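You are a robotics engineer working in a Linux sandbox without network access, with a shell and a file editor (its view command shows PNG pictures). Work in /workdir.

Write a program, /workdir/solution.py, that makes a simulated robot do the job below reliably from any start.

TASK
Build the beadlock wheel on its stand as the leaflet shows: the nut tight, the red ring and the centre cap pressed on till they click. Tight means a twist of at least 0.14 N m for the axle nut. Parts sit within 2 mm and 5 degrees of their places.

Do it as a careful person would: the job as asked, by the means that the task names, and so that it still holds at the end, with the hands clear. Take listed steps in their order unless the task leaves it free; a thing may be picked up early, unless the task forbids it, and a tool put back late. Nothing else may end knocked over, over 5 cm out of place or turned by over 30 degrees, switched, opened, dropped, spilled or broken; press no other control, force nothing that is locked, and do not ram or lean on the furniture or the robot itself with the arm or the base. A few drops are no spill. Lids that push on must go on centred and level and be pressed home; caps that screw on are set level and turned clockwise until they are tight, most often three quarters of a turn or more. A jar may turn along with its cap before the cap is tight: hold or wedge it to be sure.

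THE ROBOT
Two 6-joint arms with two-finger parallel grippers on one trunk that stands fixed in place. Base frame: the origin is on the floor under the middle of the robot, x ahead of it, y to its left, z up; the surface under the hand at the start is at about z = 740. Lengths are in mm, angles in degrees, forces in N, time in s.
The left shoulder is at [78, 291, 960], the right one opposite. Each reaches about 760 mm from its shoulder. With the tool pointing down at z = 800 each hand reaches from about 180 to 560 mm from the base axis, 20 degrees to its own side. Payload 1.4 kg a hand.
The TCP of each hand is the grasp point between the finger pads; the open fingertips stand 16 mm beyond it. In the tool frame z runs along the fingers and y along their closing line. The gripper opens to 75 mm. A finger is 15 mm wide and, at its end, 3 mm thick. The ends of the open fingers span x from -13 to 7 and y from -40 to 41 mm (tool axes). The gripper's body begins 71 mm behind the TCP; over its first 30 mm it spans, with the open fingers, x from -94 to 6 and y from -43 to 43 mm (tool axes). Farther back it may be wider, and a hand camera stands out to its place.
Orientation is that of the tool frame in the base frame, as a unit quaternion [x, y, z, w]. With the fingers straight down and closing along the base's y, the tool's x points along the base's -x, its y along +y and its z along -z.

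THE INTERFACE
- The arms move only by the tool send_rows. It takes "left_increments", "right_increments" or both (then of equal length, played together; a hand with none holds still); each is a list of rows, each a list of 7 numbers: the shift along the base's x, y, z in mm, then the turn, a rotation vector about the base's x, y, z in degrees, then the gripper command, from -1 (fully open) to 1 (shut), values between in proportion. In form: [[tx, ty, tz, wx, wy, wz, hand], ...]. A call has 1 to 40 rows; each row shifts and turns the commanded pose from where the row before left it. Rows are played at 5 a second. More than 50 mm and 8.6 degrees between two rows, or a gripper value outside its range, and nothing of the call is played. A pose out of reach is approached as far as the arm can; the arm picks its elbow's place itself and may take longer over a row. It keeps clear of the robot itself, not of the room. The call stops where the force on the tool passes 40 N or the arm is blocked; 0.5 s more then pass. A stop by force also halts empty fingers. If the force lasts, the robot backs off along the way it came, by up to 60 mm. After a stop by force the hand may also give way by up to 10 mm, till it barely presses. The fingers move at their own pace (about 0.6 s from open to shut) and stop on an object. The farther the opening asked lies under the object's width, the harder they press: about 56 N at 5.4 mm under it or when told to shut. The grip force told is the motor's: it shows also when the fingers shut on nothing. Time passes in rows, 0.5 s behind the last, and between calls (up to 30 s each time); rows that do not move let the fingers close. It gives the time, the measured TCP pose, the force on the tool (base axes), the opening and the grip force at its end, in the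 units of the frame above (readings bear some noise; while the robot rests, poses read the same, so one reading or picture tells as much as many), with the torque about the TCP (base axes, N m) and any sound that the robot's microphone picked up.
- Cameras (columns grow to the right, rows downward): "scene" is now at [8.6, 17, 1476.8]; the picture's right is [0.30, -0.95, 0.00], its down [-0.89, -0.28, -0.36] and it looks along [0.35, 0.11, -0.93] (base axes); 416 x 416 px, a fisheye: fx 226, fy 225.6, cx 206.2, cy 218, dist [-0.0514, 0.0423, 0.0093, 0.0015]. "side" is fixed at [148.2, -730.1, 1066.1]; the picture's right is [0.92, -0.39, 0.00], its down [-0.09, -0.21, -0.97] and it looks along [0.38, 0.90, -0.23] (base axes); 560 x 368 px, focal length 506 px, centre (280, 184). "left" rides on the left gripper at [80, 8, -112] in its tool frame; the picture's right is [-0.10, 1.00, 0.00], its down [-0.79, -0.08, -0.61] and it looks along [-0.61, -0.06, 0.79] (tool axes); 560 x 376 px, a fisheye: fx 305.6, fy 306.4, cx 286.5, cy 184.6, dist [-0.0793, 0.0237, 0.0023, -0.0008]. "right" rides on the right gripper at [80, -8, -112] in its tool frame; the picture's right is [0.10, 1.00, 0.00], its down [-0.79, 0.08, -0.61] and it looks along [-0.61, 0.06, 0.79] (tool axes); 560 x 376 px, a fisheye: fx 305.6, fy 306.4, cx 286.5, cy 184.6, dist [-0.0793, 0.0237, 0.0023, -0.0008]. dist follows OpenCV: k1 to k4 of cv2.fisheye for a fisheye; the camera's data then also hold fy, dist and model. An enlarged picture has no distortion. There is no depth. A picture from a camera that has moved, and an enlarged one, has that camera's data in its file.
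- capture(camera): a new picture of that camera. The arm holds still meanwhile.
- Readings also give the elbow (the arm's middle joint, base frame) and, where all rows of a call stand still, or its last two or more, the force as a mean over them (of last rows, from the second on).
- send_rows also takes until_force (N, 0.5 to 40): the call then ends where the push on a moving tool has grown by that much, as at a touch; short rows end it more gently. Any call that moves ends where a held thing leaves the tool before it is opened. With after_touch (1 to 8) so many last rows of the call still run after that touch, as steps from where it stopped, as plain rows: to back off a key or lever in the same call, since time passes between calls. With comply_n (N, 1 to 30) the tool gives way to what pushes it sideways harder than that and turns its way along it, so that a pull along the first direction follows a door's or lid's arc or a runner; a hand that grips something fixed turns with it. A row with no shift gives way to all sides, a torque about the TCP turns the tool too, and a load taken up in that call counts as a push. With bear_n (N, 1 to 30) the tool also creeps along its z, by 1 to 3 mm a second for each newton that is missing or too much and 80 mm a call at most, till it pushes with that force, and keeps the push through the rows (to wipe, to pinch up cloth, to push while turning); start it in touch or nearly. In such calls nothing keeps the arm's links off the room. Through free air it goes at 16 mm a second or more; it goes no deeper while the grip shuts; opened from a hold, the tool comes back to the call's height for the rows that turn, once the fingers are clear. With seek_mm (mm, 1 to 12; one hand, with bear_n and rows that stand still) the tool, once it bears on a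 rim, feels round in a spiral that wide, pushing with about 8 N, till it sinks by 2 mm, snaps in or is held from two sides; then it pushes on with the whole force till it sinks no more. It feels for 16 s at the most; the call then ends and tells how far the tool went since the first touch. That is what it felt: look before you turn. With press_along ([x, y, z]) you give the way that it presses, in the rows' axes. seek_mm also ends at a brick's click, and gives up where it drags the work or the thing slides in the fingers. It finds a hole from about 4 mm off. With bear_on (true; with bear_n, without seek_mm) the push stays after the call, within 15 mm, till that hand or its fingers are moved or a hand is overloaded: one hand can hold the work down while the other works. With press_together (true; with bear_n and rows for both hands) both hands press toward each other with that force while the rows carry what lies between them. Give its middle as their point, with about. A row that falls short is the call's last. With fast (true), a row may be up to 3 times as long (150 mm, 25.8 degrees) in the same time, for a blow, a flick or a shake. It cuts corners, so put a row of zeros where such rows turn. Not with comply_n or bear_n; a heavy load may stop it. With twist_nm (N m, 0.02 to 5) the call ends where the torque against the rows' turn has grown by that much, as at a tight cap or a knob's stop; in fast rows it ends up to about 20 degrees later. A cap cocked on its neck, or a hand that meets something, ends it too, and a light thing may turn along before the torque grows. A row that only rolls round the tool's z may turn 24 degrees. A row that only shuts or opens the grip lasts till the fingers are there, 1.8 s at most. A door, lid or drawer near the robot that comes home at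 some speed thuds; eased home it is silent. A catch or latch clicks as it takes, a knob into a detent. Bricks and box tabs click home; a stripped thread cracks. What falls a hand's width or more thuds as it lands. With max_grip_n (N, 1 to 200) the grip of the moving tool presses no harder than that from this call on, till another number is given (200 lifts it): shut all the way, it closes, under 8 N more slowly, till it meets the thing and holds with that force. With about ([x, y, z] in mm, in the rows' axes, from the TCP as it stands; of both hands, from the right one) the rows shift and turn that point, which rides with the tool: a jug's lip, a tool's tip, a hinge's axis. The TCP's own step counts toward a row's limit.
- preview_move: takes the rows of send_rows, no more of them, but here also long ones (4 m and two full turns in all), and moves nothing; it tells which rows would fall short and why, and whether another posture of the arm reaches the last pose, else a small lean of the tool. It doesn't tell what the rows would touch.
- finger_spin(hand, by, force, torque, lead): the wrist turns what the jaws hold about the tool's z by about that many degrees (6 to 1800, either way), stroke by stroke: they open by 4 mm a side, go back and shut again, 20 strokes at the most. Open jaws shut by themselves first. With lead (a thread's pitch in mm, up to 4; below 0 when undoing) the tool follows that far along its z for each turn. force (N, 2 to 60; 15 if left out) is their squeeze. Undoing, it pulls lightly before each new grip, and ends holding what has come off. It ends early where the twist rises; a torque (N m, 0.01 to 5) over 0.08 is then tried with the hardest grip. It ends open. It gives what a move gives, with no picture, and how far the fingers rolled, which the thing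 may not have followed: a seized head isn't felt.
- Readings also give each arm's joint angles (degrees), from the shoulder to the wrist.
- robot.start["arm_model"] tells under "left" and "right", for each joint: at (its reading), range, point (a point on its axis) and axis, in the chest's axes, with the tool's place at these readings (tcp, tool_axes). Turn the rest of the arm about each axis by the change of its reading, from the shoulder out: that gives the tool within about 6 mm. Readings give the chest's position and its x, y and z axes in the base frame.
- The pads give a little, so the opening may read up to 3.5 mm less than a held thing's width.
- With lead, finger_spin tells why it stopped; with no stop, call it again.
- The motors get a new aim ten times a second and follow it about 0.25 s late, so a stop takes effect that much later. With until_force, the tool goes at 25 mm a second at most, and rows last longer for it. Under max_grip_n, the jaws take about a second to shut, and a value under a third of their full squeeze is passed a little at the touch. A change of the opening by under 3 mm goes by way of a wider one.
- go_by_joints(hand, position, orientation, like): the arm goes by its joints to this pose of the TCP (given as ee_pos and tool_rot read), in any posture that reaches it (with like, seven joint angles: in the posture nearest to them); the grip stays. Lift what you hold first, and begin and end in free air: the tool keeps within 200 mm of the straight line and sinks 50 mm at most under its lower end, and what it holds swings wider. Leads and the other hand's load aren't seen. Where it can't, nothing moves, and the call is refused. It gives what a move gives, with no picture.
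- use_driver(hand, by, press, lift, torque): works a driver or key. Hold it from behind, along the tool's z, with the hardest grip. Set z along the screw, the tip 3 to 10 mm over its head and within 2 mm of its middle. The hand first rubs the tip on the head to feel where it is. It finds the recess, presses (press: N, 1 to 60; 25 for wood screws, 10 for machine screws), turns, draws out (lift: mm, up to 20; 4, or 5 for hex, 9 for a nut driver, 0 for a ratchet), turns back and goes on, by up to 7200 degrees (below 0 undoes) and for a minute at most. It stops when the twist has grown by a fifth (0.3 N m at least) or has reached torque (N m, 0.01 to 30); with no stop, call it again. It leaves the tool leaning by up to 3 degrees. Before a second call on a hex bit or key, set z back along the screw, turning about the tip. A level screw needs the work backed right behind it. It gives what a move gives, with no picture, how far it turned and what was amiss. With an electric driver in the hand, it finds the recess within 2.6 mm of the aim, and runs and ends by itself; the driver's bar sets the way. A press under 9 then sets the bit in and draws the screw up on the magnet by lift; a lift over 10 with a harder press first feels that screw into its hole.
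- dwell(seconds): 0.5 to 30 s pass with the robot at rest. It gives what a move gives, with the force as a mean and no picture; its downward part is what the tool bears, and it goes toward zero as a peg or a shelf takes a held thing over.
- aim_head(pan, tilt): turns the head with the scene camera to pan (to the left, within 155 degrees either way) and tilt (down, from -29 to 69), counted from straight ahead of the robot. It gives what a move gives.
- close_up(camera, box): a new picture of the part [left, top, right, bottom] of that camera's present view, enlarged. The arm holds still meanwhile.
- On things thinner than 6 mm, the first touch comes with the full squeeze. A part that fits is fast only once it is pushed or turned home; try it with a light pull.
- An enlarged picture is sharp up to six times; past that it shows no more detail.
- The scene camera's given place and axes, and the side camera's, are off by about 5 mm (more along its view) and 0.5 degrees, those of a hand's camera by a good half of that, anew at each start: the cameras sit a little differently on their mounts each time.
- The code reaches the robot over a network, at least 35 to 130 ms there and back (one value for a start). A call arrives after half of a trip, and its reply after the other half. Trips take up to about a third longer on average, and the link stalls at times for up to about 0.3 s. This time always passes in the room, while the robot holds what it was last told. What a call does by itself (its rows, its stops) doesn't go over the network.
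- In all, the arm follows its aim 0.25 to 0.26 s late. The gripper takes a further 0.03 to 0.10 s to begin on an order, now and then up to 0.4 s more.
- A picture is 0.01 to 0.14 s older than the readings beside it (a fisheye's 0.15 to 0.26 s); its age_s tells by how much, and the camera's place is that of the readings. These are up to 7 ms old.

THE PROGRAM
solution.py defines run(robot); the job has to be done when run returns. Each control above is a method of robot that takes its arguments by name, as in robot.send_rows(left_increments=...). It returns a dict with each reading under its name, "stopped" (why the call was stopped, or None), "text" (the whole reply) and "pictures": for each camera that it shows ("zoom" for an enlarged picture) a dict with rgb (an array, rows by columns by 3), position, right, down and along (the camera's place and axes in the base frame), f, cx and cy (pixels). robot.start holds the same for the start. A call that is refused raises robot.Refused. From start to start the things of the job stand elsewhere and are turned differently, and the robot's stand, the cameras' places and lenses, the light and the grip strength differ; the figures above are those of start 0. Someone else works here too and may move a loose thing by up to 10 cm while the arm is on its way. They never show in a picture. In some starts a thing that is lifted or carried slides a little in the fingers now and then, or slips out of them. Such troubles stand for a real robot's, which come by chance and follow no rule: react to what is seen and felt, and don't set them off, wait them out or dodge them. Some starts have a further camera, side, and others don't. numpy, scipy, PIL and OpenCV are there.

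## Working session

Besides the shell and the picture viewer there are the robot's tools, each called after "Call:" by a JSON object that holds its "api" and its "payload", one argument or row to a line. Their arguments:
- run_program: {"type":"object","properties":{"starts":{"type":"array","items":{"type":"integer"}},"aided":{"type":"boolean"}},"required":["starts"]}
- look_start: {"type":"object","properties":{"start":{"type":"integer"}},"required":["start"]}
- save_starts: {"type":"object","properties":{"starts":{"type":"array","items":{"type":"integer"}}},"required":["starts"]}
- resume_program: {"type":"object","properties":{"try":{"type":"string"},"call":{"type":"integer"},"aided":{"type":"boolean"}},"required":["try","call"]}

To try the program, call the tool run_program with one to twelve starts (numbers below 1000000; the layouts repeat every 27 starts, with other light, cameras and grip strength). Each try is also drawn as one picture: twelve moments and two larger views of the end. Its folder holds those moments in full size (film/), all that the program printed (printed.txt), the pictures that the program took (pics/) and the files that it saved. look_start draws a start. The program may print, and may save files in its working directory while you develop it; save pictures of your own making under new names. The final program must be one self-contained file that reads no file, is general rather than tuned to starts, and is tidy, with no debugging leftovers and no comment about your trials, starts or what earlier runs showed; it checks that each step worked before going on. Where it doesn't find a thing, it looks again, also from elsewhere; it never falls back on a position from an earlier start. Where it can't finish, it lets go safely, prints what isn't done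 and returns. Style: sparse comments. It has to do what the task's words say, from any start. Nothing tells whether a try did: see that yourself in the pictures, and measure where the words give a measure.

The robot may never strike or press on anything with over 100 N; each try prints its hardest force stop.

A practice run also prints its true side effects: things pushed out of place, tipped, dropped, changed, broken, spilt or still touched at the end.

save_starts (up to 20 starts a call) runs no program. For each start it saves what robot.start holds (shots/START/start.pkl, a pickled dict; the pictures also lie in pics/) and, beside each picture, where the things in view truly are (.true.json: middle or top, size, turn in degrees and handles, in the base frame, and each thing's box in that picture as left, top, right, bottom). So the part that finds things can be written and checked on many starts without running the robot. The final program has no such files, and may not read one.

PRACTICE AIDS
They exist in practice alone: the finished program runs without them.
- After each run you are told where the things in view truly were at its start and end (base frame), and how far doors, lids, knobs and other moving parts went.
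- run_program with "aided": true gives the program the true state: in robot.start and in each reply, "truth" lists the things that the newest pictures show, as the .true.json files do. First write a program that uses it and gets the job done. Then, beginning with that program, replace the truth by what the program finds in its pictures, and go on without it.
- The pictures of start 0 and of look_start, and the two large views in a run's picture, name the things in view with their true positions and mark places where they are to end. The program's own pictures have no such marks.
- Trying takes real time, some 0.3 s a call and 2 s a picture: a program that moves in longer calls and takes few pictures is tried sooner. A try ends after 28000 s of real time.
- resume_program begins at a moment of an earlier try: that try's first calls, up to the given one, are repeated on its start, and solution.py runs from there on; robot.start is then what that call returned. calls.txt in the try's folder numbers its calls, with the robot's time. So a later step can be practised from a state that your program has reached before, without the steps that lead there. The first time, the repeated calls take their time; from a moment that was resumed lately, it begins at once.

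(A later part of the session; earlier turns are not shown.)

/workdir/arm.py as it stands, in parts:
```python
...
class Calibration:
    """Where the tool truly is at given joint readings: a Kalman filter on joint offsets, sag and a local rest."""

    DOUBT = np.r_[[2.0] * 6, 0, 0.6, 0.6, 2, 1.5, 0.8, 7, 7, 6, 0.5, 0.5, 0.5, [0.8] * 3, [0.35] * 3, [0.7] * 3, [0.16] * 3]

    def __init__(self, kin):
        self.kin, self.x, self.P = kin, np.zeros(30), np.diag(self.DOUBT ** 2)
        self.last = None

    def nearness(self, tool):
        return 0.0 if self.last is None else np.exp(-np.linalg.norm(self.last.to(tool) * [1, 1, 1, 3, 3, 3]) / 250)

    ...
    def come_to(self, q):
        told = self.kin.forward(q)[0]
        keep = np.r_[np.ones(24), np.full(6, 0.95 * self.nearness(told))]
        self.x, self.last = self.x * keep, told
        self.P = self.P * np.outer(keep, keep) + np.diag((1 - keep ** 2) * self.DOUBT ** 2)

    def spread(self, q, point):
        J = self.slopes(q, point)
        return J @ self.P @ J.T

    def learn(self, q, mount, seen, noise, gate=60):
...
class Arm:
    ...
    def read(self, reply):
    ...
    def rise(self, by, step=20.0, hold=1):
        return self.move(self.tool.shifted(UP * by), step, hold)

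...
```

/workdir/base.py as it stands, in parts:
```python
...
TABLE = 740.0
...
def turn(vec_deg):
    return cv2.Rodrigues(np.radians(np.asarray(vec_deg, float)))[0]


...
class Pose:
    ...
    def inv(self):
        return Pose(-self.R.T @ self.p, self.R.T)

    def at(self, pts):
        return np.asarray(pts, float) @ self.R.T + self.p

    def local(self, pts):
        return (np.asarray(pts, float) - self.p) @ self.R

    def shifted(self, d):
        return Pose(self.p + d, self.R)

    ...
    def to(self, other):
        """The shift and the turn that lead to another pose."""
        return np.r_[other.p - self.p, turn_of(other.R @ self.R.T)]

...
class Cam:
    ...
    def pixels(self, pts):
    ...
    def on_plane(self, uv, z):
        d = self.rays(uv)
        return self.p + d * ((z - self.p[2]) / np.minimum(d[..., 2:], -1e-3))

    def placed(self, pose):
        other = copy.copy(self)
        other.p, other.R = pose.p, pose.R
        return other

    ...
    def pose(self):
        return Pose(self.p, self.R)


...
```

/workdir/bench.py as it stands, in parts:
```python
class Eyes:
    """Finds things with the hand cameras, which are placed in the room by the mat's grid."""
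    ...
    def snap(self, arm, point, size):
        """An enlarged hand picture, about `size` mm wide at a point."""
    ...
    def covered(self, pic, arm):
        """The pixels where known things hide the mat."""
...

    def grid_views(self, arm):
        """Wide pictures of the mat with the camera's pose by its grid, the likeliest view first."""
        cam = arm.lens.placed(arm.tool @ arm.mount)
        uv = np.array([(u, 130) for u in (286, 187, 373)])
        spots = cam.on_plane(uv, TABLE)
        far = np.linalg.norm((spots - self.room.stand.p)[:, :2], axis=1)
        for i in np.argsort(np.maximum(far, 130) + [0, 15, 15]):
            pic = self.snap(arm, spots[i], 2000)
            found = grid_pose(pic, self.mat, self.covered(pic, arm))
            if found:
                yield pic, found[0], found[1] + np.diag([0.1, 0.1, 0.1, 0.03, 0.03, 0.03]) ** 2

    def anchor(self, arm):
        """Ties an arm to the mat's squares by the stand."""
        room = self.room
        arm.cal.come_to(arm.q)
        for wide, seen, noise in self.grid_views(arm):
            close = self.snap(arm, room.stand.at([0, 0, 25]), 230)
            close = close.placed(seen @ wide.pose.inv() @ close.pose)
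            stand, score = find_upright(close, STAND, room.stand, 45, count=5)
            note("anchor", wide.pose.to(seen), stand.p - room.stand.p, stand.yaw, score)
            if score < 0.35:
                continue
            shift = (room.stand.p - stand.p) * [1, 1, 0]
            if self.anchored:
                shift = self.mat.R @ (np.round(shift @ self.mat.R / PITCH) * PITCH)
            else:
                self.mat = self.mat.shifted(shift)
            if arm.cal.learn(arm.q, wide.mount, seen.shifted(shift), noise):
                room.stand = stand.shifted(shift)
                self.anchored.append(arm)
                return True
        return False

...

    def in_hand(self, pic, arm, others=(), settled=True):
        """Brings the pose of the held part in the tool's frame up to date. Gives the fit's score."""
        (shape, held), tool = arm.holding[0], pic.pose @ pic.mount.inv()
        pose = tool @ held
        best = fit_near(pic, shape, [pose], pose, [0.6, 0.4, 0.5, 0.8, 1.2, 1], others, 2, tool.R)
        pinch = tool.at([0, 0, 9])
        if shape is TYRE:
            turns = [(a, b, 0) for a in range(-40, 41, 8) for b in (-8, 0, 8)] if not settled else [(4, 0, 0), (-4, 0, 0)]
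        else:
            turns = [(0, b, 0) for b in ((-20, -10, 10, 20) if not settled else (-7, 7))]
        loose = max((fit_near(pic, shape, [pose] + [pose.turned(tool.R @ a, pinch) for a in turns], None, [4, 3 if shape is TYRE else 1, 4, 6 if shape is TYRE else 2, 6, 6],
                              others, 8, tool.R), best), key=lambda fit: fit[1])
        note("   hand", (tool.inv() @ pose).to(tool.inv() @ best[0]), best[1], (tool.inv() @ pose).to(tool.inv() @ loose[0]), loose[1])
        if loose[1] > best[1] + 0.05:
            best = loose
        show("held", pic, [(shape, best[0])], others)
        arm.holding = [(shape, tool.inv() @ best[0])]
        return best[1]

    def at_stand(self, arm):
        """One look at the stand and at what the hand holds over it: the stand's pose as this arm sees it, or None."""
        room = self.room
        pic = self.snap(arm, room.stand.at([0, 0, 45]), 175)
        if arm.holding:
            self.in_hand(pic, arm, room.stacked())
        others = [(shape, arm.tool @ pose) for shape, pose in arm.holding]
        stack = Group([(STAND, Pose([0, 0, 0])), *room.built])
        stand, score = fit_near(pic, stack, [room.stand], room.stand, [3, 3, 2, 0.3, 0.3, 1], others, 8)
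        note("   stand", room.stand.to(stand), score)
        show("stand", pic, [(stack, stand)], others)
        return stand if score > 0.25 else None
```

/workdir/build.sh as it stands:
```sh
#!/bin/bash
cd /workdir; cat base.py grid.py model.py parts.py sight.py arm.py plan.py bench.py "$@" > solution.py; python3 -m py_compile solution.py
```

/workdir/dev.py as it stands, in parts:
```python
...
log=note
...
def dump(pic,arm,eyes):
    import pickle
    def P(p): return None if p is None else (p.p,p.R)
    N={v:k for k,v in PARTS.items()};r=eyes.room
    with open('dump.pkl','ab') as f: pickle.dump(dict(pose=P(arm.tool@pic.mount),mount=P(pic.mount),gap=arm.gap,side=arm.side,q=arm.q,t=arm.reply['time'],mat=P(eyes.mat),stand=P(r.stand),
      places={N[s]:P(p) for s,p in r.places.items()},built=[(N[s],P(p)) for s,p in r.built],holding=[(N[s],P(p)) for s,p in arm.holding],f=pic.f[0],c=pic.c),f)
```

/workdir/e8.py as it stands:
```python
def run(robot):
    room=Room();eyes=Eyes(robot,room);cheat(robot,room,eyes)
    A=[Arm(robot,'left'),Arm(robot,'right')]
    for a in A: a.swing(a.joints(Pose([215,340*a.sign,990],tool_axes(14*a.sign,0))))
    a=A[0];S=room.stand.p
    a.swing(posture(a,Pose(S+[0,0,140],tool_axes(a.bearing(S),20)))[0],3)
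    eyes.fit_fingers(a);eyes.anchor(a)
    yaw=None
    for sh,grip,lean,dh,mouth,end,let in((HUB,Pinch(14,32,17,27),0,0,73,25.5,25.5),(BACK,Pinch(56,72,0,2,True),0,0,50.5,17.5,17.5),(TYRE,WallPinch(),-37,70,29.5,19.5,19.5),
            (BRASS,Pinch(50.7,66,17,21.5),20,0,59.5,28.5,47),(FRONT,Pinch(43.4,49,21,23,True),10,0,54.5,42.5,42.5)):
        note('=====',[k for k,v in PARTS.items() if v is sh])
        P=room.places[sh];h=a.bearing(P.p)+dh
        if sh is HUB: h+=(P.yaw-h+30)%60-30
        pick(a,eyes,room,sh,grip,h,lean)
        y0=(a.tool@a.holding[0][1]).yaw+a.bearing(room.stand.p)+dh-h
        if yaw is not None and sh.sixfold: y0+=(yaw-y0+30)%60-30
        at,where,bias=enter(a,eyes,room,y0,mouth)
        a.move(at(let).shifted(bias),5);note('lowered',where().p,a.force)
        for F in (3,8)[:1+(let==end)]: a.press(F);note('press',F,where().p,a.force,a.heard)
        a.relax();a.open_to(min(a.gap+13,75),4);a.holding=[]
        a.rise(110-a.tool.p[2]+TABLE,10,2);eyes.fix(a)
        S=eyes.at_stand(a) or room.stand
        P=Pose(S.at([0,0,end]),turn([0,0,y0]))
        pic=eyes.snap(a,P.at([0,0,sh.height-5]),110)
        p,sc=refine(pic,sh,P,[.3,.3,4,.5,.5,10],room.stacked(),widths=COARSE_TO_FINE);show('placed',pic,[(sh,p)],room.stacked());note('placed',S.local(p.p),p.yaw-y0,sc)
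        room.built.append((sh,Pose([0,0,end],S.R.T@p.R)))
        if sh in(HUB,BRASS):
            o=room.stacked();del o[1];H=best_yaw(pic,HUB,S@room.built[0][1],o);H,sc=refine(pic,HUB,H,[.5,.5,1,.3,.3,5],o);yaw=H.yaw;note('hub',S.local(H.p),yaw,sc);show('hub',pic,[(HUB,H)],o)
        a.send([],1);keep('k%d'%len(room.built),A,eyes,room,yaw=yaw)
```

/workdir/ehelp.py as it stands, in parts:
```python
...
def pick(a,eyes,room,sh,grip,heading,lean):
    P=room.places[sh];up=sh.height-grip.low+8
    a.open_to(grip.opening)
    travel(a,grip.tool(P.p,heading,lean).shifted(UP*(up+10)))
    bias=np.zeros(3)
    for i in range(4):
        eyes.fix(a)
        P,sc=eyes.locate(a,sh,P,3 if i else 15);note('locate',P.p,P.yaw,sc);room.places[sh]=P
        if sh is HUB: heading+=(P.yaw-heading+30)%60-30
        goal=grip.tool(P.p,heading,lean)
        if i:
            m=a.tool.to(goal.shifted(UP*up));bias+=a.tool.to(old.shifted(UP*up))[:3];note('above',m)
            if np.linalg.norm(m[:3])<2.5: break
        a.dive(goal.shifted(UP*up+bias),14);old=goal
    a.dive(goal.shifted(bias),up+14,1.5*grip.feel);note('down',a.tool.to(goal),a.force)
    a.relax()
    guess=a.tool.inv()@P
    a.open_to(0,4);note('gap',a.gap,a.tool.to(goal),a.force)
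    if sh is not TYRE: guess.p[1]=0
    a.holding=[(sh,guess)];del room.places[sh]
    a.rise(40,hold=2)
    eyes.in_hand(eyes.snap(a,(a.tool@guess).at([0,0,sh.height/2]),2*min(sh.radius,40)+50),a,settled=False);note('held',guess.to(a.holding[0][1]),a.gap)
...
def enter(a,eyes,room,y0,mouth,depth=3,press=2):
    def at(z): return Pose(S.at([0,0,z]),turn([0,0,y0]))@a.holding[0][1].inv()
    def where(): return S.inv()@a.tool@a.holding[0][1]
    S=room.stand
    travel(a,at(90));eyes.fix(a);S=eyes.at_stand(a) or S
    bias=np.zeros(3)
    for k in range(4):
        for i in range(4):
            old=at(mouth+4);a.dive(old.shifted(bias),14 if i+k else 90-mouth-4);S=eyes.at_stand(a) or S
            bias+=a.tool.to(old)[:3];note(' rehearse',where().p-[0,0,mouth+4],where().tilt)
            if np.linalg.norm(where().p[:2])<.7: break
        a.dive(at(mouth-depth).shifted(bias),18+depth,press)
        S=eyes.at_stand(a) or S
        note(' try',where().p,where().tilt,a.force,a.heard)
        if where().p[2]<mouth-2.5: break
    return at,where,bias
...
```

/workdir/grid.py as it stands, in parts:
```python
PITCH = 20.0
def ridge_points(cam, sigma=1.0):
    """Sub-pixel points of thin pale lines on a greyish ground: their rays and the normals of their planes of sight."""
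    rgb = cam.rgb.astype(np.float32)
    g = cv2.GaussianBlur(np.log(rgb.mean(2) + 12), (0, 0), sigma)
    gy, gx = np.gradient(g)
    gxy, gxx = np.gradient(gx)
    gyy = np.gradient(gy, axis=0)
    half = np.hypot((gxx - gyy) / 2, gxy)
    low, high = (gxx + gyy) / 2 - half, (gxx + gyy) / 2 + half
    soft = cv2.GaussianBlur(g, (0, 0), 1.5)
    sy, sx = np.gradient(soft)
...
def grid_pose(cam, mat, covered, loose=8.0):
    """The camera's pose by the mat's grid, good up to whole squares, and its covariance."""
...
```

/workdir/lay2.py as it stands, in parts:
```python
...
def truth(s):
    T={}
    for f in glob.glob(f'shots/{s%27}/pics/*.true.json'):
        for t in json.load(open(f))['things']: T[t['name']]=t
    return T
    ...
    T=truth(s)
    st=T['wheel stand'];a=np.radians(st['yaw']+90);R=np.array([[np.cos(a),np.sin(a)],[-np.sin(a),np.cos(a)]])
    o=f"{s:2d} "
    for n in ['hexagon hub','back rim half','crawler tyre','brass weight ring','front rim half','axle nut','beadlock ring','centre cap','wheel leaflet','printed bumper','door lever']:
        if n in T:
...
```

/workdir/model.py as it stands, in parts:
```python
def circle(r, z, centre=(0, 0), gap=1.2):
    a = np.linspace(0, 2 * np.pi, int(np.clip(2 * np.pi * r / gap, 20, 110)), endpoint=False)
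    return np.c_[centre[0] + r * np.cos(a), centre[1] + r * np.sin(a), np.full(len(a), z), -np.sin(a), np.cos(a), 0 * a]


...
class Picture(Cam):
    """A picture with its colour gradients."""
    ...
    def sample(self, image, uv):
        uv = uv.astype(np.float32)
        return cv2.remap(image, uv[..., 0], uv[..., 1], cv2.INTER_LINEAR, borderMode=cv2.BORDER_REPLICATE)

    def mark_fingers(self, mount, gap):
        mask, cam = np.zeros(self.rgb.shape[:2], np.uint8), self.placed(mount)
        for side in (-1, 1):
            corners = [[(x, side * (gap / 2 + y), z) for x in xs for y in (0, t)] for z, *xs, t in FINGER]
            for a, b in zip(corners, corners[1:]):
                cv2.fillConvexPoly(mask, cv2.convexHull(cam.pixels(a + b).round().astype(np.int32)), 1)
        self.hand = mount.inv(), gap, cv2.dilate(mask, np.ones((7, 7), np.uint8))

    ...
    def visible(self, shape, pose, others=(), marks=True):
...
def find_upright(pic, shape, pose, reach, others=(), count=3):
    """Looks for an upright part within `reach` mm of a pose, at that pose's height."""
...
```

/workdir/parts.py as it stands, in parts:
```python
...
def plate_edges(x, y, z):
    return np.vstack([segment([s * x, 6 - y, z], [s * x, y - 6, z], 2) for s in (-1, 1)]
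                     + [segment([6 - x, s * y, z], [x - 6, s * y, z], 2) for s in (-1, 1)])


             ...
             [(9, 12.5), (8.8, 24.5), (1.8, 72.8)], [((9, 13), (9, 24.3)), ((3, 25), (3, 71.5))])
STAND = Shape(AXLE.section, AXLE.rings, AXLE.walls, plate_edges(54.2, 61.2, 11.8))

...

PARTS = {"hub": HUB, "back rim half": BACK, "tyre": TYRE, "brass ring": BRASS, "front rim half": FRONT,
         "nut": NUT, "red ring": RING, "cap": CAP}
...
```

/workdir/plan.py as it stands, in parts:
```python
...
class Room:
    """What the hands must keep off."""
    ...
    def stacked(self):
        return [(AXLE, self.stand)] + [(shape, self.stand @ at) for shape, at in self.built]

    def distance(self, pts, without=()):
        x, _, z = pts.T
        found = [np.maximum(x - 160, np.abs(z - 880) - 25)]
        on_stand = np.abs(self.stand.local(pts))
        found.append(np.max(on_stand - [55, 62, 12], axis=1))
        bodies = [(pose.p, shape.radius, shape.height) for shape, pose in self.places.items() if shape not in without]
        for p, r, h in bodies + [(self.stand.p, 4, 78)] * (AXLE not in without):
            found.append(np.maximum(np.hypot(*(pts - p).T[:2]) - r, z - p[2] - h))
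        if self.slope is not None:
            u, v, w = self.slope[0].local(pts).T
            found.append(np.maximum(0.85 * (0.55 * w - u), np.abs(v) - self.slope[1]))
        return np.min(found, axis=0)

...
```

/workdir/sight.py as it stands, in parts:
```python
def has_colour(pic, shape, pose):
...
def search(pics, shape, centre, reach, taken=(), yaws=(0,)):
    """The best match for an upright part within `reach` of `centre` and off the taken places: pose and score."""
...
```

View /workdir/v/a.png

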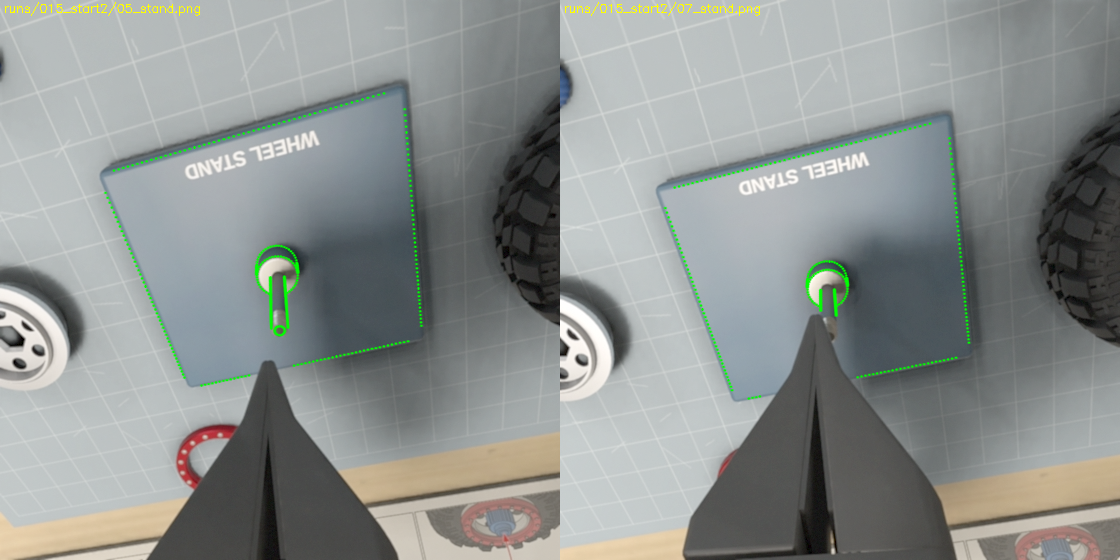

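```bash
cd /workdir && cat > util.py <<'EOF'
import json,glob,pickle,sys,time,os
for _f in ('base.py','grid.py','model.py','parts.py','sight.py','arm.py','plan.py','bench.py'): exec(open('/workdir/'+_f).read())
np.set_printoptions(suppress=True,precision=2,linewidth=170)
def note(*a): print(*[round(float(x),2) if isinstance(x,(float,np.floating)) else x for x in a])
def show(*a,**k): pass
def loadp(path):
    path=path.replace('.png','')
    d=json.load(open(path+'.json'));d['rgb']=cv2.imread(path+'.png')[:,:,::-1].copy()
    return Picture(d)
def save(n,*ims,cols=None):
    cols=cols or len(ims)
    h=max(i.shape[0] for i in ims);w=max(i.shape[1] for i in ims)
    M=np.zeros(((len(ims)+cols-1)//cols*h,cols*w,3),np.uint8)
    for k,i in enumerate(ims):
        if i.ndim==2:i=np.dstack([i]*3)
        M[k//cols*h:k//cols*h+i.shape[0],k%cols*w:k%cols*w+i.shape[1]]=np.clip(i,0,255)
    cv2.imwrite(f'/workdir/v/{n}.png',M[:,:,::-1])
def overlay(pic,items,size=560,gamma=0.6,half=None,others=(),centre=None,label=''):
    uv=np.vstack([pic.visible(s,p,others)[1] for s,p in items])
    c=(uv.max(0)+uv.min(0))/2 if centre is None else centre;h=half or (uv.max(0)-uv.min(0)).max()/2+12
    k=size/(2*h);M=np.array([[k,0,size/2-k*c[0]],[0,k,size/2-k*c[1]]])
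    im=cv2.warpAffine(pic.rgb,M,(size,size),flags=cv2.INTER_CUBIC)
    im=(255*(im/255.)**gamma).astype(np.uint8)
    for q in uv@M[:,:2].T+M[:,2]: cv2.circle(im,(int(q[0]*16),int(q[1]*16)),10,(0,255,0),-1,cv2.LINE_AA,4)
    cv2.putText(im,label,(3,12),0,.42,(255,0,255),1)
    return im
from lay2 import truth
NAMES={'HUB':'hexagon hub','BACK':'back rim half','TYRE':'crawler tyre','BRASS':'brass weight ring','FRONT':'front rim half','NUT':'axle nut','RING':'beadlock ring','CAP':'centre cap','STAND':'wheel stand'}
def tpose(s,n):
    t=truth(s)[NAMES[n]];return Pose([*t['centre'][:2],740],turn([0,0,t['yaw']+(90 if n=='STAND' else 0)]))
def dumps(run):
    out=[];f=open(f'/workdir/runs/{run}/dump.pkl','rb')
    try:
        while 1: out.append(pickle.load(f))
    except EOFError: pass
    Z=[(p,json.load(open(p))) for p in sorted(glob.glob(f'/workdir/runs/{run}/pics/*_zoom.json'),key=lambda p:int(os.path.basename(p).split('_')[0]))];k=0
    for d in out:
        while abs(Z[k][1]['f']-d['f'])>.01 or abs(Z[k][1]['cx']-d['c'][0])>.01: k+=1
        d['file']=Z[k][0][:-5];k+=1
    return out
class FakeArm: pass
def scene(d):
    pic=loadp(d['file']);pic.mount=Pose(*d['mount']);pic.mark_fingers(pic.mount,d['gap']);pic=pic.placed(Pose(*d['pose']))
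    room=Room();room.stand=Pose(*d['stand']);room.places={PARTS[n]:Pose(*p) for n,p in d['places'].items()};room.built=[(PARTS[n],Pose(*p)) for n,p in d['built']]
    eyes=Eyes(None,room);eyes.mat=Pose(*d['mat']);a=FakeArm();a.tool=pic.pose@pic.mount.inv();a.holding=[(PARTS[n],Pose(*p)) for n,p in d['holding']];a.gap=d['gap']
    return pic,room,eyes,a
EOF
cat > t21.py <<'EOF'
from util import *
D=dumps('015_start2');ims=[]
for i in (1,2,8,9,10,11):
    pic,room,eyes,a=scene(D[i]);g=grid_pose(pic,eyes.mat,eyes.covered(pic,a))
    if g is None: print(i,None);continue
    print(i,D[i]['f'],pic.pose.to(g[0]),np.sqrt(np.diag(g[1]))[:3]);pic=pic.placed(g[0])
    S=room.stand;print('  eye',S.local(pic.p))
    for ax,sg,h in((0,-1,55),(0,1,55),(1,-1,62),(1,1,62)):
        r=np.arange(h-5,h+7,.1);t=np.r_[-45:-20,20:45]
        P=np.zeros((len(t),len(r),3));P[...,ax]=sg*r;P[...,1-ax]=t[:,None];P[...,2]=12
        c=np.median(np.log(pic.sample(pic.rgb,pic.pixels(S.at(P)))+12.),0);gq=np.linalg.norm(np.gradient(cv2.GaussianBlur(c,(1,0),0,sigmaY=2),axis=0),axis=1)*10
        pk=[k for k in range(1,len(r)-1) if gq[k]>gq[k-1] and gq[k]>=gq[k+1] and gq[k]>.08]
        e=S.local(pic.p);print('  ',ax,sg,'slope %.2f'%((h-sg*e[ax])/(e[2]-12)),[(round(r[k],1),round(gq[k],2)) for k in pk])
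EOF
python3 t21.py | sed 's/np.float64//g;s/np.float32//g'
```

```text
1 306.5 [ 2.17 -5.42  0.22 -1.61  0.18  2.62] [0.39 0.33 0.31]
  eye [-107.5    40.4   215.14]
   0 -1 slope -0.26 [((50.4), (0.1)), ((51.7), (0.45)), ((53.2), (1.1))]
   0 1 slope 0.80 [((58.7), (0.37))]
   1 -1 slope 0.50 [((64.3), (0.11)), ((65.9), (0.33))]
   1 1 slope 0.11 [((57.3), (0.45)), ((58.5), (0.41)), ((61.1), (0.12)), ((62.3), (0.21)), ((63.0), (0.13)), ((64.2), (0.17))]
2 399.9 [ 2.2  -5.46  0.2  -1.61  0.18  2.61] [0.25 0.25 0.2 ]
  eye [-107.47   40.26  215.11]
   0 -1 slope -0.26 [((50.5), (0.12)), ((51.7), (0.4)), ((53.1), (1.13))]
   0 1 slope 0.80 [((52.8), (0.08)), ((58.8), (0.51))]
   1 -1 slope 0.50 [((64.5), (0.16)), ((65.9), (0.45))]
   1 1 slope 0.11 [((57.3), (0.53)), ((58.1), (0.37)), ((58.8), (0.27)), ((60.4), (0.15)), ((61.5), (0.19)), ((62.5), (0.22)), ((64.0), (0.09))]
8 306.5 [ 0.15 -1.79 -0.58 -0.04  0.02 -0.26] [0.26 0.25 0.16]
  eye [-85.14  18.28 233.05]
   0 -1 slope -0.14 [((52.7), (0.53)), ((54.1), (0.39)), ((56.8), (0.85))]
   0 1 slope 0.63 [((50.4), (0.21)), ((51.1), (0.19)), ((52.7), (0.08)), ((54.3), (0.17))]
   1 -1 slope 0.36 [((59.9), (0.24)), ((61.6), (0.34))]
   1 1 slope 0.20 [((59.5), (0.27)), ((60.0), (0.25)), ((61.9), (0.17)), ((64.2), (0.12)), ((65.4), (0.09)), ((66.6), (0.12)), ((67.9), (0.1))]
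9 508.6 [-0.08 -0.13 -0.56 -0.03 -0.03  0.  ] [0.19 0.17 0.12]
  eye [-85.3   18.24 232.2 ]
   0 -1 slope -0.14 [((52.6), (0.66)), ((54.1), (0.52)), ((55.1), (0.23)), ((55.9), (0.5)), ((56.9), (1.08))]
   0 1 slope 0.64 [((50.3), (0.22)), ((53.3), (0.27)), ((54.5), (0.54)), ((56.0), (0.11)), ((58.8), (0.13)), ((61.2), (0.09))]
   1 -1 slope 0.36 [((60.1), (0.35)), ((61.5), (0.59))]
   1 1 slope 0.20 [((59.6), (0.36)), ((61.1), (0.25)), ((62.0), (0.4)), ((65.5), (0.19)), ((66.3), (0.18)), ((68.1), (0.08))]
10 495.4 [ 0.94  1.09 -1.3   0.04 -0.21  0.23] [0.19 0.18 0.09]
  eye [-71.86  13.09 227.2 ]
   0 -1 slope -0.08 [((52.6), (0.64)), ((54.1), (0.48)), ((54.9), (0.2)), ((56.3), (0.87))]
   0 1 slope 0.59 [((53.3), (0.19)), ((54.4), (0.41)), ((55.7), (0.13)), ((58.7), (0.09)), ((60.8), (0.09))]
   1 -1 slope 0.35 [((60.1), (0.38)), ((61.5), (0.58))]
   1 1 slope 0.23 [((59.4), (0.36)), ((60.9), (0.2)), ((61.9), (0.42)), ((65.5), (0.21)), ((66.2), (0.14))]
11 489.8 [ 0.45  0.48 -1.18  0.05 -0.27  0.22] [0.19 0.19 0.09]
  eye [-73.33  14.91 224.25]
   0 -1 slope -0.09 [((52.6), (0.63)), ((54.1), (0.48)), ((54.9), (0.2)), ((55.4), (0.17)), ((56.5), (0.94))]
   0 1 slope 0.60 [((53.3), (0.17)), ((54.6), (0.39)), ((55.8), (0.15)), ((58.7), (0.09)), ((59.3), (0.09)), ((60.8), (0.08))]
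   1 -1 slope 0.36 [((60.1), (0.35)), ((61.5), (0.58))]
   1 1 slope 0.22 [((59.5), (0.35)), ((60.9), (0.22)), ((61.8), (0.36)), ((63.2), (0.08)), ((63.7), (0.09)), ((65.7), (0.17)), ((66.0), (0.17))]
```

```bash
cd /workdir && python3 - <<'EOF'
s=open('parts.py').read()
s=s.replace("plate_edges(54.2, 61.2, 11.8))","np.vstack([plate_edges(52.95, 59.8, 12), plate_edges(54.4, 61.35, 11.45)]))").replace("[s * x, y - 6, z], 2)","[s * x, y - 6, z], 3)").replace("[x - 6, s * y, z], 2)","[x - 6, s * y, z], 3)")
open('parts.py','w').write(s)
s=open('arm.py').read()
s=s.replace("[0.7] * 3, [0.16] * 3]","[1.0] * 3, [0.2] * 3]").replace("0.95 * self.nearness(told)","0.7 * self.nearness(told)")
open('arm.py','w').write(s)
s=open('bench.py').read()
a=s.index('    def grid_views(');b=s.index('    def in_hand(')
s=s[:a]+'''    def wide_views(self, arm):
        """Wide hand pictures, first the one that should show most of the mat."""
        spots = arm.lens.placed(arm.tool @ arm.mount).on_plane([(u, 130) for u in (286, 187, 373)], TABLE)
        far = np.linalg.norm((spots - self.room.stand.p)[:, :2], axis=1)
        for i in np.argsort(np.maximum(far, 130) + [0, 15, 15]):
            yield self.snap(arm, spots[i], 2000)

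    def by_grid(self, pic, arm):
        found = grid_pose(pic, self.mat, self.covered(pic, arm))
        return found and (found[0], found[1] + np.diag([0.1, 0.1, 0.1, 0.03, 0.03, 0.03]) ** 2)

    def anchor(self, arm):
        """Ties an arm to the mat's squares by the stand."""
        room = self.room
        arm.cal.come_to(arm.q)
        for wide in self.wide_views(arm):
            found = self.by_grid(wide, arm)
            if not found:
                continue
            seen, noise = found
            close = self.snap(arm, room.stand.at([0, 0, 25]), 230)
            close = close.placed(seen @ wide.pose.inv() @ close.pose)
            stand, score = find_upright(close, STAND, room.stand, 45, count=5)
            note("anchor", wide.pose.to(seen), stand.p - room.stand.p, stand.yaw, score)
            if score < 0.35:
                continue
            shift = (room.stand.p - stand.p) * [1, 1, 0]
            if self.anchored:
                shift = self.mat.R @ (np.round(shift @ self.mat.R / PITCH) * PITCH)
            else:
                self.mat = self.mat.shifted(shift)
            if arm.cal.learn(arm.q, wide.mount, seen.shifted(shift), noise):
                room.stand = stand.shifted(shift)
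                self.anchored.append(arm)
                return True
        return False

    def learn_from(self, pic, arm):
        found = self.by_grid(pic, arm)
        if not found:
            return False
        seen, noise = found
        weight = np.linalg.inv(arm.cal.spread(arm.q, seen.p) + noise)
        options = [seen.shifted(self.mat.R @ [i * PITCH, j * PITCH, 0]) for i in (-1, 0, 1) for j in (-1, 0, 1)]
        seen = min(options, key=lambda pose: pic.pose.to(pose) @ weight @ pic.pose.to(pose))
        note("   fix", pic.pose.to(seen), round(pic.pose.to(seen) @ weight @ pic.pose.to(seen)), np.sqrt(np.diag(noise)[:3]))
        return arm.cal.learn(arm.q, pic.mount, seen, noise)

    def fix(self, arm):
        """Finds where the hand truly is."""
        arm.cal.come_to(arm.q)
        return any(self.learn_from(pic, arm) for pic in self.wide_views(arm)) or note("NO FIX")

    def locate(self, arm, shape, pose, reach):
        """The pose of an upright part on the table near where it is thought to be, or None."""
        pic = self.snap(arm, pose.at([0, 0, shape.height / 2]), 2 * (shape.radius + reach) + 16)
        others = [(other, at) for other, at in self.room.places.items() if other is not shape] + self.room.stacked()
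        pose, score = find_upright(pic, shape, pose, reach, others)
        note("   locate", pose.p, pose.yaw, score, has_colour(pic, shape, pose))
        show("locate", pic, [(shape, pose)], others)
        return pose if score > 0.3 else None

    def look_round(self, arm, shape, centre, reach):
        """Searches the table in the hand camera's view for a part."""
        cam = arm.lens.placed(arm.tool @ arm.mount)
        spots = cam.on_plane(list(itertools.product((110, 280, 450), (85, 235))), TABLE)
        pics = [self.snap(arm, p, 0.72 * np.linalg.norm(p - cam.p)) for p in spots if np.linalg.norm(p - centre) < reach + 110]
        pose, score = search(pics, shape, centre, reach, self.room.taken(shape))
        note("look round", None if pose is None else pose.p, score)
        return pose if score > 0.4 else None

'''+s[b:]
s=s.replace('''        if arm.holding:
            self.in_hand(pic, arm, room.stacked())
''','''        arm.cal.come_to(arm.q)
        sure = self.learn_from(pic, arm)
        pic = pic.placed(arm.tool @ pic.mount)
        if arm.holding:
            self.in_hand(pic, arm, room.stacked())
''').replace("[3, 3, 2, 0.3, 0.3, 1], others, 8)","[3, 3, 0.2, 0.05, 0.05, 1] if sure else [3, 3, 1, 0.2, 0.2, 1], others, 8)").replace('room.stand.to(stand), score)','room.stand.to(stand), score, sure)')
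open('bench.py','w').write(s)
s=open('plan.py').read()
s=s.replace('''    def distance(self, pts''','''    def taken(self, but=None):
        return [(self.stand.p, 55)] + [(pose.p, shape.radius) for shape, pose in self.places.items() if shape is not but]

    def distance(self, pts''')
open('plan.py','w').write(s)
s=open('ehelp.py').read()
s=s.replace('''P,sc=eyes.locate(a,sh,P,3 if i else 15);note('locate',P.p,P.yaw,sc);room.places[sh]=P
''','''P=eyes.locate(a,sh,P,3 if i else 15)
        if P is None:
            a.rise(110,hold=2);room.places[sh]=eyes.look_round(a,sh,room.places[sh].p,130)
            return pick(a,eyes,room,sh,grip,heading,lean)
        room.places[sh]=P
''').replace("eyes.fix(a);S=eyes.at_stand","S=eyes.at_stand")
open('ehelp.py','w').write(s)
s=open('e8.py').read()
s=s.replace("10,2);eyes.fix(a)","10,2)")
open('e8.py','w').write(s)
EOF
./build.sh devdata.py dev.py ehelp.py e8.py
```

```text
(no output)
```

Call:
{"api": "run_program", "payload": {
  "starts": [2]
}}

```text
start 2: the program crashed; ended at 193 s after 118 calls; force stops 0; side effects: none; picture: runs/016_start2/film.png
truly, at the start (base frame, mm): hexagon hub middle [350.0, 168.0, 758.0], turned -35.0 degrees; back rim half middle [320.0, 329.0, 748.0], turned 13.0 degrees; brass weight ring middle [381.0, -103.0, 753.0], turned 50.0 degrees; crawler tyre middle [472.0, 311.0, 762.0], turned -101.0 degrees; front rim half middle [467.0, 32.0, 753.0], turned -161.0 degrees; axle nut middle [365.0, 72.0, 748.0], turned -16.0 degrees; beadlock ring middle [583.0, 102.0, 743.0], turned -93.0 degrees; centre cap middle [312.0, 68.0, 745.0], turned -90.0 degrees; wheel stand middle [465.0, 165.0, 776.0], turned -90.0 degrees; printed bumper middle [420.0, -185.0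, 749.0], turned -6.0 degrees; brown mailer left inner wall middle [402.0, -299.0, 741.0], turned to -0.0 degrees (shut 90.0, open 0.0); brown mailer left wall top middle [402.0, -330.0, 741.0], turned to -0.0 degrees (shut 90.0, open 0.0); brown mailer left front ear middle [323.0, -373.0, 741.0], turned to -0.0 degrees (shut 90.0, open 0.0); brown mailer left outer wall middle [402.0, -363.0, 741.0], turned to -0.0 degrees (shut 90.0, open 0.0); door lever middle [139.0, 572.0, 1021.0], turned to -0.0 degrees (shut 0.0, open 40.0); wheel leaflet middle [740.0, 110.0, 873.0], turned -90.0 degrees
truly, at the end (base frame, mm): hexagon hub middle [420.0, 215.0, 760.0], turned -159.0 degrees; back rim half middle [462.0, 163.0, 762.0], turned -10.0 degrees; brass weight ring middle [381.0, -103.0, 753.0], turned 50.0 degrees; crawler tyre middle [475.0, 150.0, 784.0], turned -131.0 degrees; front rim half middle [467.0, 32.0, 753.0], turned -161.0 degrees; axle nut middle [365.0, 72.0, 748.0], turned -16.0 degrees; beadlock ring middle [583.0, 102.0, 743.0], turned -93.0 degrees; centre cap middle [312.0, 68.0, 745.0], turned -90.0 degrees; wheel stand middle [465.0, 165.0, 776.0], turned -90.0 degrees; brown mailer left front ear middle [323.0, -373.0, 741.0], turned to -0.0 degrees (shut 90.0, open 0.0); wheel leaflet middle [740.0, 110.0, 873.0], turned -90.0 degrees; brown mailer front wall middle [322.0, -480.0, 741.0], turned to 0.0 degrees (shut 90.0, open 0.0); brown mailer left wall top middle [402.0, -330.0, 741.0], turned to -0.0 degrees (shut 90.0, open 0.0); brown mailer left outer wall middle [402.0, -363.0, 741.0], turned to -0.0 degrees (shut 90.0, open 0.0); brown mailer left inner wall middle [402.0, -299.0, 741.0], turned to -0.0 degrees (shut 90.0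, open 0.0); brown mailer middle [402.0, -480.0, 741.0], turned -90.0 degrees
truly, parts that move: brown mailer left inner wall turns from 90 (shut) to 0 (open) degrees: -0 at the start, -0 to -0 on the way, -0 at the end; brown mailer left wall top turns from 90 (shut) to 0 (open) degrees: -0 at the start, -0 to -0 on the way, -0 at the end; brown mailer left front ear turns from 90 (shut) to 0 (open) degrees: -0 at the start, -0 to -0 on the way, -0 at the end; brown mailer left outer wall turns from 90 (shut) to 0 (open) degrees: -0 at the start, -0 to -0 on the way, -0 at the end; door lever turns from 0 (shut) to 40 (open) degrees: -0 at the start, -0 to -0 on the way, -0 at the end; door turns from 0 (shut) to 100 (open) degrees: 0 at the start, 0 to 0 on the way, 0 at the end; brown mailer front wall turns from 90 (shut) to 0 (open) degrees: 0 at the start, 0 to 0 on the way, 0 at the end
Traceback (most recent call last):
  File "solution.py", line 1178, in run
    at,where,bias=enter(a,eyes,room,y0,mouth)
                  ~~~~~^^^^^^^^^^^^^^^^^^^^^^
  File "solution.py", line 1141, in enter
    a.dive(at(mouth-depth).shifted(bias),18+depth,press)
    ~~~~~~^^^^^^^^^^^^^^^^^^^^^^^^^^^^^^^^^^^^^^^^^^^^^^
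  File "solution.py", line 782, in dive
    path = self.line(top, 12)
  File "solution.py", line 768, in line
    q = self.joints(start.plus(way * (t + 0.3 * np.sin(np.pi * t) * t)), q)
  File "solution.py", line 724, in joints
    raise Trouble("a pose is out of the %s arm's reach" % self.side)
<run_path>.Trouble: a pose is out of the left arm's reach
```

```bash
cd /workdir && grep -v "^   hand\|^   fix" runs/016_start2/log.txt | cut -c1-110
```

```text
fingers [-3.93 -0.94 -0.22] 0.89
anchor [ 2.41 -5.13  0.35 -1.57  0.21  2.53] [ 5.53 -4.58  0.  ] 0.01 0.65
===== ['hub']
   locate [349.99 167.88 740.  ] -34.72 0.45 True
   locate [350.02 167.84 740.  ] -34.58 0.52 True
above [ 0.39  0.33  0.48  0.02 -0.04  0.15]
down [-0.21  0.26  0.75 -0.05 -0.2  -0.09] [ 0.4 -0.5  2.6]
gap 13.4 [-0.65 -0.08  0.18 -0.04 -0.11 -0.13] [ 1.9 -1.6  0.6]
held [-0.47 -0.62 -0.04  1.23 -1.15 -0.7 ] 13.4
   stand [ 0.07 -0.07  0.08  0.02 -0.01  0.1 ] 0.68 True
   stand [-0.01 -0.13  0.04  0.01 -0.    0.08] 0.7 True
 rehearse [ 3.01 -2.31 -2.95] 1.04
   stand [ 0.   -0.16  0.07  0.01 -0.    0.07] 0.67 True
 rehearse [-0.81  0.46 -0.9 ] 0.3
   stand [-0.01 -0.1   0.06  0.01 -0.    0.08] 0.68 True
 rehearse [ 0.12 -0.02  0.31] 0.2
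   stand [ 0.01 -0.09  0.03  0.   -0.    0.09] 0.68 True
 try [-1.24  0.45 68.61] 0.12 [-0.7  0.5  6. ] []
lowered [-0.99  0.59 66.83] [ 2.2 -0.5 20.3]
press 3 [-1.11  0.86 68.45] [-0.1 -0.3  7.5] []
press 8 [-1.44  1.06 67.9 ] [ 1.1  0.6 10.3] []
   stand [-0.01 -0.02  0.03  0.01 -0.01  0.11] 0.67 True
placed [ 0.12 -0.17 29.65] -8.8 0.11
hub [ 0.72 -0.16 26.85] -0.03 0.13
KEEP k1 62.2
===== ['back rim half']
   locate [319.53 329.49 740.  ] 13.4 0.71 True
   locate [319.6 329.4 740. ] 13.47 0.65 True
above [ 0.88 -0.68  0.82 -0.   -0.48 -0.16]
down [ 0.95  0.28 -0.57 -0.25 -0.6  -0.16] [1.6 0.7 5.9]
gap 54.5 [ 0.88 -0.1  -1.01 -0.36 -0.59 -0.16] [ 0.6  0.4 -0.4]
held [-0.45 -0.24 -0.49 -0.24 -0.36  0.16] 54.5
   stand [ 0.05 -0.19  0.06 -0.    0.    0.02] 0.56 True
   stand [-0.51 -0.75 -0.07  0.1   0.   -0.03] 0.56 False
 rehearse [ 2.47  1.79 -0.8 ] 0.18
   stand [-0.59 -0.83 -0.09 -0.07  0.06 -0.06] 0.57 False
 rehearse [-1.4   0.01 -0.52] 0.14
   stand [-0.31 -0.73 -0.04 -0.02  0.01 -0.08] 0.62 False
 rehearse [ 0.78 -0.95  0.8 ] 0.09
   stand [-0.55 -0.46  0.    0.02  0.02 -0.14] 0.57 False
 rehearse [-0.98 -0.69 -0.95] 0.26
   stand [-0.44 -0.92 -0.32  0.01  0.05  0.06] 0.63 False
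 try [-2.42 -0.22 43.18] 0.57 [0.  0.2 1.6] []
lowered [ 0.72  0.43 18.57] [ 0.  -1.1  1.4]
press 3 [-1.93  0.84 13.97] [-3.1  2.1  3.6] []
press 8 [-2.24  0.43 13.49] [ 1.9 -1.   9.6] []
   stand [ 0.04 -0.15  0.02 -0.    0.    0.07] 0.53 True
placed [ 0.22 -0.04 11.01] 2.99 0.35
KEEP k2 127.7
===== ['tyre']
   locate [470.29 311.15 740.  ] -101.0 0.69 True
   locate [470.14 311.05 740.  ] -101.0 0.66 True
above [ 0.89  0.94  2.37  0.14 -0.16  0.07]
   locate [470.73 311.39 740.  ] -101.0 0.68 True
above [-0.74  0.26 -0.54  0.18 -0.65 -0.01]
down [ 1.24  0.42  1.22  0.22 -0.8  -0.08] [-1.   0.7  2.4]
gap 41.0 [-0.48  0.09  0.04  0.32 -0.36 -0.1 ] [ 0.6 -0.5 -0.3]
held [-1.05  0.31  0.08  0.56 -0.37  0.2 ] 41.0
   stand [-4.3  -0.49 -0.18  0.01 -0.01 -0.01] 0.52 True
STOPPED stopped in row 8 (left hand): the held thing left the tool; the commanded pose is now the measured one
   stand [-6.61 -0.19  0.   -0.01  0.    0.01] 0.51 True
 rehearse [-5.24  6.11 22.98] 6.59
   stand [ 0.62 -0.16 -0.03  0.    0.    0.27] 0.17 True
 rehearse [ -1.17  -4.26 -36.88] 6.45
   stand [ 0.14 -0.27 -0.   -0.   -0.   -0.12] 0.51 True
 rehearse [-13.57  -1.46  -4.39] 8.03
   stand [-0.06 -0.06  0.08  0.01 -0.    0.05] 0.48 True
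 rehearse [-1.47  1.83  3.26] 5.68
   stand [ 0.29 -0.35 -0.   -0.    0.   -0.32] 0.42 True
 try [-2.43  3.09 32.09] 4.41 [-7.6  4.5 11.3] []
   stand [-1.75  0.48  0.31  0.    0.01  0.1 ] 0.48 True
 rehearse [-4.45 -0.58 -9.37] 6.37
   stand [ 0.07 -0.3   0.04 -0.    0.    0.06] 0.47 True
 rehearse [ 2.79  2.77 -2.47] 1.54
   stand [ 0.11 -0.37  0.01  0.   -0.   -0.08] 0.44 True
 rehearse [-10.07  -4.44  -6.24] 7.64
   stand [ 0.18 -0.16  0.05  0.    0.   -0.02] 0.46 True
 rehearse [-7.89  0.5  -6.15] 9.76
```

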